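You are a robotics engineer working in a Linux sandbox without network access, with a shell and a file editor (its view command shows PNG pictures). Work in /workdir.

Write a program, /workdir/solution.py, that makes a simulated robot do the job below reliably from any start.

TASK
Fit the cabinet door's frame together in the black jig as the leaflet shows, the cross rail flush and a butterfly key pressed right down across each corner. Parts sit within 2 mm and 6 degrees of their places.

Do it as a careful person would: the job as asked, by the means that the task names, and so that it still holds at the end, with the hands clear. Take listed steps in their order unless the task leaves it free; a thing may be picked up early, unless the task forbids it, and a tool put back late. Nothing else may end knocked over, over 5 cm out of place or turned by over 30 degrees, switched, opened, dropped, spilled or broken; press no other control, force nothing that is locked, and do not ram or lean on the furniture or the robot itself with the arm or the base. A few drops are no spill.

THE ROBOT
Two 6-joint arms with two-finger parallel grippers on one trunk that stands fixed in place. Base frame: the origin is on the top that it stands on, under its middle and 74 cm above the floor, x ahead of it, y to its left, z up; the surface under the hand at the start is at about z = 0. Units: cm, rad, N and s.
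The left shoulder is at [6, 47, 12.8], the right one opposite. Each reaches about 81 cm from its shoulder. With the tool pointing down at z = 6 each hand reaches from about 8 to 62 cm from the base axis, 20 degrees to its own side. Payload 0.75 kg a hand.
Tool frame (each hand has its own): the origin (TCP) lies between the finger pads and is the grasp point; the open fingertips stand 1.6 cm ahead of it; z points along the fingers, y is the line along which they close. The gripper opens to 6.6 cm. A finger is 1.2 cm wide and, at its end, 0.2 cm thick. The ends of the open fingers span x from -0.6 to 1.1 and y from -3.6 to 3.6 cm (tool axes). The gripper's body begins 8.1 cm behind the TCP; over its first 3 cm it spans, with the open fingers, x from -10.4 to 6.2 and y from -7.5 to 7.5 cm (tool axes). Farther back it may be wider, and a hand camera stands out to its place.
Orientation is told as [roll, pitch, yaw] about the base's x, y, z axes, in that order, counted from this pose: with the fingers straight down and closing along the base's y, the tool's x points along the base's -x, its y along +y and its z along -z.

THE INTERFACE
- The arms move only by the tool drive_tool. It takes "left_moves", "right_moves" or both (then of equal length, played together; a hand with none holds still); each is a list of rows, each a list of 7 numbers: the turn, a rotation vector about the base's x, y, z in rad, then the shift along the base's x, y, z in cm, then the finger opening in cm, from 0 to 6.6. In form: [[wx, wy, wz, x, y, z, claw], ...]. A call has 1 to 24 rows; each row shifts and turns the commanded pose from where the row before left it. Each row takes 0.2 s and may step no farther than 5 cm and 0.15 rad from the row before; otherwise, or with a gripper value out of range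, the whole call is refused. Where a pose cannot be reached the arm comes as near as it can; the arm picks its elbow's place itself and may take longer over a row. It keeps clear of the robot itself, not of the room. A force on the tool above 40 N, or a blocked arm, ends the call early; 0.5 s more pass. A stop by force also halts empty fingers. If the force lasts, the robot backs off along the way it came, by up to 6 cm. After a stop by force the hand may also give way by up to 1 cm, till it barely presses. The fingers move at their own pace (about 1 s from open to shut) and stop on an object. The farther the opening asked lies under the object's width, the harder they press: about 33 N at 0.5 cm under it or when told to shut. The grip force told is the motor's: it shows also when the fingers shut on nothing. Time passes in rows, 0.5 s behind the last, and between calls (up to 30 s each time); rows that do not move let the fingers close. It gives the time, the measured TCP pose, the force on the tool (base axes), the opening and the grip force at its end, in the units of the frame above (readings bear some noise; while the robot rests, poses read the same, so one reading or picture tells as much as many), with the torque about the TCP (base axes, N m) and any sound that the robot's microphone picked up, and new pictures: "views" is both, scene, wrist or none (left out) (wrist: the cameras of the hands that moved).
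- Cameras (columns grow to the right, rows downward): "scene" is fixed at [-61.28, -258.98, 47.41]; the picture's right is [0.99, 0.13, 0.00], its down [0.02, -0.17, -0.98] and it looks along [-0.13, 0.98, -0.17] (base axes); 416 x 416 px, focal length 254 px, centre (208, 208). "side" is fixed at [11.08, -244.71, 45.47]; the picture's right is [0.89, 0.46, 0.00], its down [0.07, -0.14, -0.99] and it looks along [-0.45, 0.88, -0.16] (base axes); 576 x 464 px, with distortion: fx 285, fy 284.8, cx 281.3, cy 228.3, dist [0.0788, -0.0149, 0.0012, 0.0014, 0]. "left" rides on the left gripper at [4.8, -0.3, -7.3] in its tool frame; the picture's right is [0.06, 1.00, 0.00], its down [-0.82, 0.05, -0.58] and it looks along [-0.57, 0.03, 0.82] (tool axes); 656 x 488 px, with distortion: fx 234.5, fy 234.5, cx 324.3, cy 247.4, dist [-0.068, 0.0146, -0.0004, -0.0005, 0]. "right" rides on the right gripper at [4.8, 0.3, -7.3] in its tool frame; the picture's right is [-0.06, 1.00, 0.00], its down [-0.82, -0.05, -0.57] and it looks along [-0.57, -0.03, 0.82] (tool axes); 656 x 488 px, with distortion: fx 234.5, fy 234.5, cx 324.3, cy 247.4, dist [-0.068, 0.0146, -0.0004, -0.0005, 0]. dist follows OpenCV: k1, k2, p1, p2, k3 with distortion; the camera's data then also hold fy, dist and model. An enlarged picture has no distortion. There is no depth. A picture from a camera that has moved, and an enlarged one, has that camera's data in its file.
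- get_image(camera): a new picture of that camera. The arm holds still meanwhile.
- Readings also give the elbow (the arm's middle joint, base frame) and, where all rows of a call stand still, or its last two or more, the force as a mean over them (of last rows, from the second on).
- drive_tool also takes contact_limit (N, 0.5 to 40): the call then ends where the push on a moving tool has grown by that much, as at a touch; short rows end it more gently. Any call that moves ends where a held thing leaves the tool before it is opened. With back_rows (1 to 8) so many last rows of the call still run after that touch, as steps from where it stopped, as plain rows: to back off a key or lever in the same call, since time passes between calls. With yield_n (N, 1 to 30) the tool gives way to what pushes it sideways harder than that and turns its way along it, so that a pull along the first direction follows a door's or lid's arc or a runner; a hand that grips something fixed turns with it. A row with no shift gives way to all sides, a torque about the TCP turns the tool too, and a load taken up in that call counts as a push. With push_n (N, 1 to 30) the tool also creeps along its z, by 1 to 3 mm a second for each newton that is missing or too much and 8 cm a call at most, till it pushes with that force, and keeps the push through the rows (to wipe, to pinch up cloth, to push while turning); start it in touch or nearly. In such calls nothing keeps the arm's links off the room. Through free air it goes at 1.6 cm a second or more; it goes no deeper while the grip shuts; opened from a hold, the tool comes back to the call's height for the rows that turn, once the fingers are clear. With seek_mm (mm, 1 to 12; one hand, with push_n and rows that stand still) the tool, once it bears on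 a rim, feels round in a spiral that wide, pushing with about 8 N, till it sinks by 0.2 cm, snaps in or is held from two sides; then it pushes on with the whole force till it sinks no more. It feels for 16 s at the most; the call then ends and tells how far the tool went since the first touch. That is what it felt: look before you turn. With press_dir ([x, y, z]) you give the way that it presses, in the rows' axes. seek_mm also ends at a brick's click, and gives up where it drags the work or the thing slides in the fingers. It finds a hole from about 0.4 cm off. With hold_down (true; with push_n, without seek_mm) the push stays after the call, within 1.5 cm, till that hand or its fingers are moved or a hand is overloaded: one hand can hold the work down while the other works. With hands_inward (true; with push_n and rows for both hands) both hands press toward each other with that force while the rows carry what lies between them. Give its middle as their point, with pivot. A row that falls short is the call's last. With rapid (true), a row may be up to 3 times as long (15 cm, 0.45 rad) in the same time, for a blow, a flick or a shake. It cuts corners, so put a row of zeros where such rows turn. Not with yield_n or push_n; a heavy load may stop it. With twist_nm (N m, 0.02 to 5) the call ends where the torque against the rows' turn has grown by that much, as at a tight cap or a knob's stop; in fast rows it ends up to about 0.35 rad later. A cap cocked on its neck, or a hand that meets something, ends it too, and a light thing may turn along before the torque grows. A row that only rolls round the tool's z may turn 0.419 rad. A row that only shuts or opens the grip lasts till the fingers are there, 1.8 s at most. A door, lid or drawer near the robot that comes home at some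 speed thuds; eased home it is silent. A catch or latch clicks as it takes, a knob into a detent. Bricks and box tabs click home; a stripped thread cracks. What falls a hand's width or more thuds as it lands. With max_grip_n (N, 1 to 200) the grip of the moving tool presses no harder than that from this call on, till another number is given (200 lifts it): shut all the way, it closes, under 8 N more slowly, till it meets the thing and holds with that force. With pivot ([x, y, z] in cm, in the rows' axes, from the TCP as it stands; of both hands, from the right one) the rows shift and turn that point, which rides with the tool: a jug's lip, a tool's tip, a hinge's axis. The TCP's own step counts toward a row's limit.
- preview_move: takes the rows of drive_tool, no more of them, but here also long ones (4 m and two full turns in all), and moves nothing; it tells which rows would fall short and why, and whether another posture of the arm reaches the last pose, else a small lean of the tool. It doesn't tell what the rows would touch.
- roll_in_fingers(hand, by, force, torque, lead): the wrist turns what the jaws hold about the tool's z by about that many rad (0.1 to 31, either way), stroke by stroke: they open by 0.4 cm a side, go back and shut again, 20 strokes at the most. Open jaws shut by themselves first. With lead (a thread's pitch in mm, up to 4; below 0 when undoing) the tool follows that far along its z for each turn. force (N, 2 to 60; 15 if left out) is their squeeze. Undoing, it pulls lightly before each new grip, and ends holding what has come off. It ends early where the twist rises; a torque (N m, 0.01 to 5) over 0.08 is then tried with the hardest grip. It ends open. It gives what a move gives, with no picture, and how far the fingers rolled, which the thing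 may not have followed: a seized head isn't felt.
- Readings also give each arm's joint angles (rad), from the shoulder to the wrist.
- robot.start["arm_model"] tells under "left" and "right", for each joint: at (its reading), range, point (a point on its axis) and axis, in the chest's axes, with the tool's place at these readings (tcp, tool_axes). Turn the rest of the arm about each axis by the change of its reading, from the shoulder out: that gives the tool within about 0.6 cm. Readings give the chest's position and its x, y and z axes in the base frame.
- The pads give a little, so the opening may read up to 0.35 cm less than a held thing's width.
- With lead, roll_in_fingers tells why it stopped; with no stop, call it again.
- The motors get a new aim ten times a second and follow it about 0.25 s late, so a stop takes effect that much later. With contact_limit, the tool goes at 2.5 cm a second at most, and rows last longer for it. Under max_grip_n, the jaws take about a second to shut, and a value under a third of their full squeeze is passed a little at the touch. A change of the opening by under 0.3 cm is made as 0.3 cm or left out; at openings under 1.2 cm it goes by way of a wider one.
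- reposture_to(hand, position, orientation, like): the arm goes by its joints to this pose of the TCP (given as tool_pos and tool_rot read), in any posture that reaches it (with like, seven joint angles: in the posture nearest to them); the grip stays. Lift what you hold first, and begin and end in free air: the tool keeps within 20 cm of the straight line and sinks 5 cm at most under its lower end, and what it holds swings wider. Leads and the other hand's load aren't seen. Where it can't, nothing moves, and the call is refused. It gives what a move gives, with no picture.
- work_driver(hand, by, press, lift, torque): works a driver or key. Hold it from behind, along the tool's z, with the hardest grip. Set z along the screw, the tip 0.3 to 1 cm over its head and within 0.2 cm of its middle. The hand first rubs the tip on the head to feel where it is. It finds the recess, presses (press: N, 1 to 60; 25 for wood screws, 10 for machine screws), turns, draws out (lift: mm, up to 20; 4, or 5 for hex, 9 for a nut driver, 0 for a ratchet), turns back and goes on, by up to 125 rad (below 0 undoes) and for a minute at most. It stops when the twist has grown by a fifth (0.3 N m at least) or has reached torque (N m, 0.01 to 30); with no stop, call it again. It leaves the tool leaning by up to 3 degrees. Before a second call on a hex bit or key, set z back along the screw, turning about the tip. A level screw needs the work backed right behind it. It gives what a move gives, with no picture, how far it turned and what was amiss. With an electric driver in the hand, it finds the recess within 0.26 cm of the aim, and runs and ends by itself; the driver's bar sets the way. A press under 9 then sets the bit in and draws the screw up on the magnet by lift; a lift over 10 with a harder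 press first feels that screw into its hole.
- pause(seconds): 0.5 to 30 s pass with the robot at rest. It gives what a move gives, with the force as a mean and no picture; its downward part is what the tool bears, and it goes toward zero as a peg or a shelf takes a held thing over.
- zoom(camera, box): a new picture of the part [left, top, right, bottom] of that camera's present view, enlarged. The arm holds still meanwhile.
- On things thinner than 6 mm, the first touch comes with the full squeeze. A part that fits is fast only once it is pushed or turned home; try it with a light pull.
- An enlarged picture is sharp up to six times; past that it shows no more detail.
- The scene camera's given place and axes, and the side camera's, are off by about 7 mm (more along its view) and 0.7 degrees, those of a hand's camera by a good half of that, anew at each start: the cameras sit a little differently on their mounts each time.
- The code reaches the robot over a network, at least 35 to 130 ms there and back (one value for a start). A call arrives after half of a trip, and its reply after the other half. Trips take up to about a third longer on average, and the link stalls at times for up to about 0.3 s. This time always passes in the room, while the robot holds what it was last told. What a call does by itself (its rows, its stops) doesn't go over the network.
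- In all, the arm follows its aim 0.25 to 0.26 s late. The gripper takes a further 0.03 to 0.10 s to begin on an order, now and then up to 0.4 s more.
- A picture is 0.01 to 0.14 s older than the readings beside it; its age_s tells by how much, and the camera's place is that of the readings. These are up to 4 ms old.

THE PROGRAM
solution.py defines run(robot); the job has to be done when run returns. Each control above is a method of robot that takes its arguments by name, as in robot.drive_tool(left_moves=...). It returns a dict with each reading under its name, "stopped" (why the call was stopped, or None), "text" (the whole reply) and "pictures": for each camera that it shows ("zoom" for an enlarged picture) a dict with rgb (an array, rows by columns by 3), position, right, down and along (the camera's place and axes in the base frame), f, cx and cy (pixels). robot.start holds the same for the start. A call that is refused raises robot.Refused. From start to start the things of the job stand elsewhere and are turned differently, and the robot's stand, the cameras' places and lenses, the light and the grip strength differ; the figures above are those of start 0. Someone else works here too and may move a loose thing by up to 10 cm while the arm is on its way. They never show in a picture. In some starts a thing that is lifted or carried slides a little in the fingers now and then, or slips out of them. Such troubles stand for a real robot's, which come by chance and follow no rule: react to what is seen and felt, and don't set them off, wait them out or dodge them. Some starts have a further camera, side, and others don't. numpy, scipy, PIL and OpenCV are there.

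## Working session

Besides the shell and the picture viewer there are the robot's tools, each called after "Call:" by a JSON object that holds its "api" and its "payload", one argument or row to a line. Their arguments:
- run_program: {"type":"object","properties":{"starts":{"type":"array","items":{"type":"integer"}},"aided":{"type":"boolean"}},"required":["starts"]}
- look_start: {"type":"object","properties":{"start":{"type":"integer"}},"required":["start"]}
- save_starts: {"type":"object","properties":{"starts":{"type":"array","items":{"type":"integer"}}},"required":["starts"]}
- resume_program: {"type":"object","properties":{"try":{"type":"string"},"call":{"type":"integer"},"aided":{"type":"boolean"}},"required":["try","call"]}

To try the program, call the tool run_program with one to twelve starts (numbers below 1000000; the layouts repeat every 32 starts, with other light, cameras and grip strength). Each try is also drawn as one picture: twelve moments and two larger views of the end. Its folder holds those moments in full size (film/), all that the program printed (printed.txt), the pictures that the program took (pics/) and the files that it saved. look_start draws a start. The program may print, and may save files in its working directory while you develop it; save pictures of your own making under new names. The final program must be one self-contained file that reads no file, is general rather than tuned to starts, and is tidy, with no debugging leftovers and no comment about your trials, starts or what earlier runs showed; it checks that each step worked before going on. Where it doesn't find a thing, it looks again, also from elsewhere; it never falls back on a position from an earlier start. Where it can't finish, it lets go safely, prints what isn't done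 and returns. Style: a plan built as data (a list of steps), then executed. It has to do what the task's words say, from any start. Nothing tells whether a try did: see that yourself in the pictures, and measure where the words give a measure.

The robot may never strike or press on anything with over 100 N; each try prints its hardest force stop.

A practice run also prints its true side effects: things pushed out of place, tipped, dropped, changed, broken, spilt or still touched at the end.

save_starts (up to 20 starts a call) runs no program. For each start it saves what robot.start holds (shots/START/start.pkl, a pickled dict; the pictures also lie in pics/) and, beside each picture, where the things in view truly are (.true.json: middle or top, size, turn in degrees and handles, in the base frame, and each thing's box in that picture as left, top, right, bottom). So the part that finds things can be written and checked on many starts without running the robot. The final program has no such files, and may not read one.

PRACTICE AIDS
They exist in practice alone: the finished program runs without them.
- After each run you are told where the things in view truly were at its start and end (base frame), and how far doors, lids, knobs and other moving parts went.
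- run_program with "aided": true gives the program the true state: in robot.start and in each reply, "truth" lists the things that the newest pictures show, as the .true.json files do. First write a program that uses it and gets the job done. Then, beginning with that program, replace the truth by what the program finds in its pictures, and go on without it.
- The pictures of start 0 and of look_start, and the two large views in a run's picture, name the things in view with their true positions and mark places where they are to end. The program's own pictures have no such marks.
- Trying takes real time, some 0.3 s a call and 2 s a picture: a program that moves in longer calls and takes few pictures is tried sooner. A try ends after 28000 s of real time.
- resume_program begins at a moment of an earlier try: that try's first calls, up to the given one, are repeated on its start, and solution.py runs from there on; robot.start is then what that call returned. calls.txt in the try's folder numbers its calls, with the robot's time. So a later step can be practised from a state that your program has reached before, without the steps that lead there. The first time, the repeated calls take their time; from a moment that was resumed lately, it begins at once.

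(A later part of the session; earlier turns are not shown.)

Call:
{"api": "run_program", "payload": {
  "starts": [1],
  "aided": true
}}

```text
start 1: the program ran to its end; ended at 9 s after 38 calls; force stops 0; side effects: none; picture: runs/036_start1/film.png
truly, at the start (base frame, cm): long maple rail middle [39.8, 20.1, 0.9], turned -1.0 degrees; long maple rail middle [34.0, 27.9, 0.9], turned -6.0 degrees; short maple side middle [24.5, -20.0, 0.9], turned 0.0 degrees; short maple side middle [28.2, -29.2, 0.9], turned -171.0 degrees; walnut cross rail middle [39.7, 37.7, 0.9], turned -26.0 degrees; walnut butterfly key middle [32.2, -37.0, 1.0], turned -12.0 degrees; walnut butterfly key middle [13.9, -27.9, 1.0], turned -71.0 degrees; walnut butterfly key middle [43.3, -36.5, 1.0], turned 79.0 degrees; walnut butterfly key middle [49.8, -34.0, 1.0], turned -1.0 degrees; cabinet door leaflet middle [56.5, -5.5, 13.3], turned -91.0 degrees; new sanding sleeve middle [26.0, 48.5, 3.8], turned -90.0 degrees
truly, at the end (base frame, cm): long maple rail middle [39.8, 20.1, 0.9], turned -1.0 degrees; long maple rail middle [34.0, 27.9, 0.9], turned -6.0 degrees; short maple side middle [24.5, -20.0, 0.9], turned 0.0 degrees; short maple side middle [28.2, -29.2, 0.9], turned -171.0 degrees; walnut cross rail middle [39.7, 37.7, 0.9], turned -26.0 degrees; walnut butterfly key middle [32.2, -37.0, 1.0], turned -12.0 degrees; walnut butterfly key middle [13.9, -27.9, 1.0], turned -71.0 degrees; walnut butterfly key middle [43.3, -36.5, 1.0], turned 79.0 degrees; walnut butterfly key middle [49.8, -34.0, 1.0], turned -1.0 degrees; cabinet door leaflet middle [56.5, -5.5, 13.3], turned -91.0 degrees; maple guide bar middle [24.5, -82.0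, 0.9], turned 0.0 degrees; new sanding sleeve middle [26.0, 48.5, 3.8], turned -90.0 degrees
e robot's body; short by 1.2 cm and 0.0 rad; no clear posture reaches the last pose from here)"]
  [30] TEXT ["left hand would fall short: row 11, 12, 13, 14, 15, 16, 17, 18, 19, 20, 21, 22 (row 11: the arm would meet the robot's body; short by 1.2 cm and 0.0 rad; no clear posture reaches the last pose from here)"]
  [31] TEXT ["left hand would fall short: row 15, 16, 17, 18, 19, 20, 21, 22 (row 15: the arm would meet the robot's body; short by 1.3 cm and 0.0 rad; no clear posture reaches the last pose from here)"]
  [32] TEXT ["left hand would fall short: row 11, 12, 13, 14, 15, 16, 17, 18, 19, 20, 21, 22 (row 11: the arm would meet the robot's body; short by 0.5 cm and 0.0 rad; no clear posture reaches the last pose from here)"]
(24, 65) (10, 51) - | 9B g1.9 p0.34 | 9B g1.0 p0.34 | 9B g1.3 p0.34 | 13B g-1.5 p0.28 | 9B g1.3 p0.34
  [33] TEXT ["left hand would fall short: row 10, 11, 12, 13, 14, 15, 16, 17, 18, 19, 20, 21, 22 (row 10: the arm would meet the robot's body; short by 0.4 cm and 0.0 rad; no clear posture reaches the last pose from here)"]
  [34] TEXT ["left hand would fall short: row 11, 12, 13, 14, 15, 16, 17, 18, 19, 20, 21, 22 (row 11: the arm would meet the robot's body; short by 0.7 cm and 0.0 rad; no clear posture reaches the last pose from here)"]
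  [35] TEXT ["left hand would fall short: row 15, 16, 17, 18, 19, 20, 21, 22 (row 15: the arm would meet the robot's body; short by 1.1 cm and 0.0 rad; no clear posture reaches the last pose from here)"]
  [36] TEXT ["left hand would fall short: row 11, 12, 13, 14, 15, 16, 17, 18, 19, 20, 21, 22 (row 11: the arm would meet the robot's body; short by 1.2 cm and 0.0 rad; no clear posture reaches the last pose from here)"]
  [37] TEXT ["left hand would fall short: row 10, 11, 12, 13, 14, 15, 16, 17, 18, 19, 20, 21, 22 (row 10: the arm would meet the robot's body; short by 0.4 cm and 0.0 rad; no clear posture reaches the last pose from here)"]
  [38] TEXT ["left hand would fall short: row 11, 12, 13, 14, 15, 16, 17, 18, 19, 20, 21, 22 (row 11: the arm would meet the robot's body; short by 0.7 cm and 0.0 rad; no clear posture reaches the last pose from here)"]
(24, 29) (10, 43) 8B g2.2 p0.34 | 9B g1.3 p0.34 | 13B g-1.5 p0.28 | 9B g1.3 p0.34 | 8B g2.0 p0.34 | 9B g1.9 p0.34
left hand would fall short: row 11, 12, 13, 14, 15, 16, 17, 18, 19, 20, 21, 22 (row 11: the arm would meet the robot's body; short by 0.7 cm and 0.0 rad; no clear posture reaches the last pose from here)
calls 38 real 8 s, cpu 1 s
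```

```bash
cd /workdir && grep -v TEXT runs/036_start1/printed.txt | cut -c1-200 | head -6
```

```text
(22, -4) (2, -4) 12B g1.2 p0.33 | 12B g1.0 p0.33 | 15B g-0.9 p0.33 | 16B g-1.7 p0.33 | 12B g0.3 p0.33 | 12B g1.0 p-0.01
(22, 3) (2, 3) 15B g-2.2 p0.46 | 12B g1.0 p0.45 | 12B g0.3 p0.45 | 14B g0.3 p0.46 | 15B g-0.9 p0.46 | 12B g1.0 p0.01
(22, 9) (2, 9) 14B g-2.1 p0.41 | 19B g-0.7 p0.41 | 16B g-0.6 p0.41 | 17B g-0.5 p0.41 | ok | 15(joint 6 at its end (1 is ) g-0.5 p-0.06
(32, 47) (12, 47) 9B g2.8 p0.34 | 10B g0.6 p0.34 | 10B g0.7 p0.34 | 13B g-1.1 p0.29 | 9B g1.7 p0.34 | 10B g0.6 p0.34
(24, 65) (10, 51) - | 9B g1.9 p0.34 | 9B g1.0 p0.34 | 9B g1.3 p0.34 | 13B g-1.5 p0.28 | 9B g1.3 p0.34
(24, 29) (10, 43) 8B g2.2 p0.34 | 9B g1.3 p0.34 | 13B g-1.5 p0.28 | 9B g1.3 p0.34 | 8B g2.0 p0.34 | 9B g1.9 p0.34
```

```bash
cd /workdir && cat tmp/p1.py; ls tmp | tr '\n' ' '; ls dev shots/0
```

```text
import sys; sys.path[:0]=['tmp']
from lg import *; import solution as S, json, glob, time
nm={'long maple rail':S.RAIL,'short maple side':S.SIDE,'walnut cross rail':S.CROSS,'walnut butterfly key':S.KEY}
def bench(s):
    R=type('R',(),dict(start=pickle.load(open(f'shots/{s}/start.pkl','rb'))))
    n={}
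    for f in glob.glob(f'shots/{s}/pics/*.true.json'):
        for t in json.load(open(f))['things']: n[t['name'],tuple(t['centre'])]=t
    T=list(n.values()); sl=[t for t in T if 'new sanding' in t['name']]; lf=([t for t in T if 'door leaflet' in t['name']]+[0])[0] or dict(centre=np.array(sl[0]['centre'])+(30,-50,0),yaw=-90)
    j=np.array(sl[0]['centre'][:2])+(5,-48.5) if sl else np.array(lf['centre'][:2])-(25,0)
    J=S.level(*j,1.2,0); B=S.inv(J); b=S.Bench(R)
    for a in b.arms: a.base=B
    wedge = S.block([(x, y, z) for x, z in ((-1, 0), (12.5, 27), (20, 0)) for y in (-22.5, 22.5)])
    b.fixed=[S.TABLE,*S.JIG.blocks,wedge@S.inv(B@S.level(*lf['centre'][:2],0,np.radians(lf['yaw']+90))@S.pose((-9.65,0,0))),S.upright(S.octagon(3.4),0,8)@S.inv(S.level(-5,48.5,-1.2,0))]
    b.loose=[S.Part(nm[t['name']],B@S.level(*t['centre'][:2],0,np.radians(t['yaw']))) for t in T if t['name'] in nm]
    return b,j
SANDER=[S.block(S.box((-8,13),(55,78),(-1.2,7.6)))]
if __name__=='__main__':
  for s in map(int,sys.argv[1:]):
    b,j=bench(s); out=[]; t=time.time(); sg=9
    for slot in S.SLOTS:
        if not [p for p in b.loose if p.kind is slot.kind]: out.append('none'); continue
        for k in range(3):
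            m=b.choose(slot)
            if m.arm is None: out.append('FAIL'); b.loose.remove(m.part); break
            lean=S.tilt_of(m.grasp@S.DOWN); fin=abs(m.goal[2,3]-S.TABLE_Z)>.1
            sg=min(sg,S.gap_to(SANDER,S.apply(m.part.frame@m.grasp,S.hand_points(5))).min())
            out.append('%s%s%.1f%s'%('' if fin else '~',m.arm.side[0].upper(),m.cost,'/'*int(round(lean/.15))))
            m.part.frame=m.goal
            if fin: b.loose.remove(m.part); b.fitted[slot]=m.part; break
    print(s,j.round(),'%.0fs'%(time.time()-t),'sander %.1f'%sg,' '.join(out),flush=True)
a.png b.png ba.py ba2.py c1.py c2.py c3.py c4.py cal.pkl cal.py cal2.py cl.py e.py e1.py e2.py e3.py f1.py f2.py fg.py fr.py fr2.py jl.py jl2.py lag.pkl layouts.txt lg.py m0.png m1.png m2.png m3.png main.py main0.py mont.py o1.txt o2.txt ov.py p1.py rect.py sum.py t1.py t2.py t3.py t4.py t5.py t6.py t7.py t8.py t9.py tr.py z1.py z2.py z3.py z4.py z5.py z6.py dev:
build0.sh
geo0.py
kin0.py
xlib.py

shots/0:
pics
start.pkl
```

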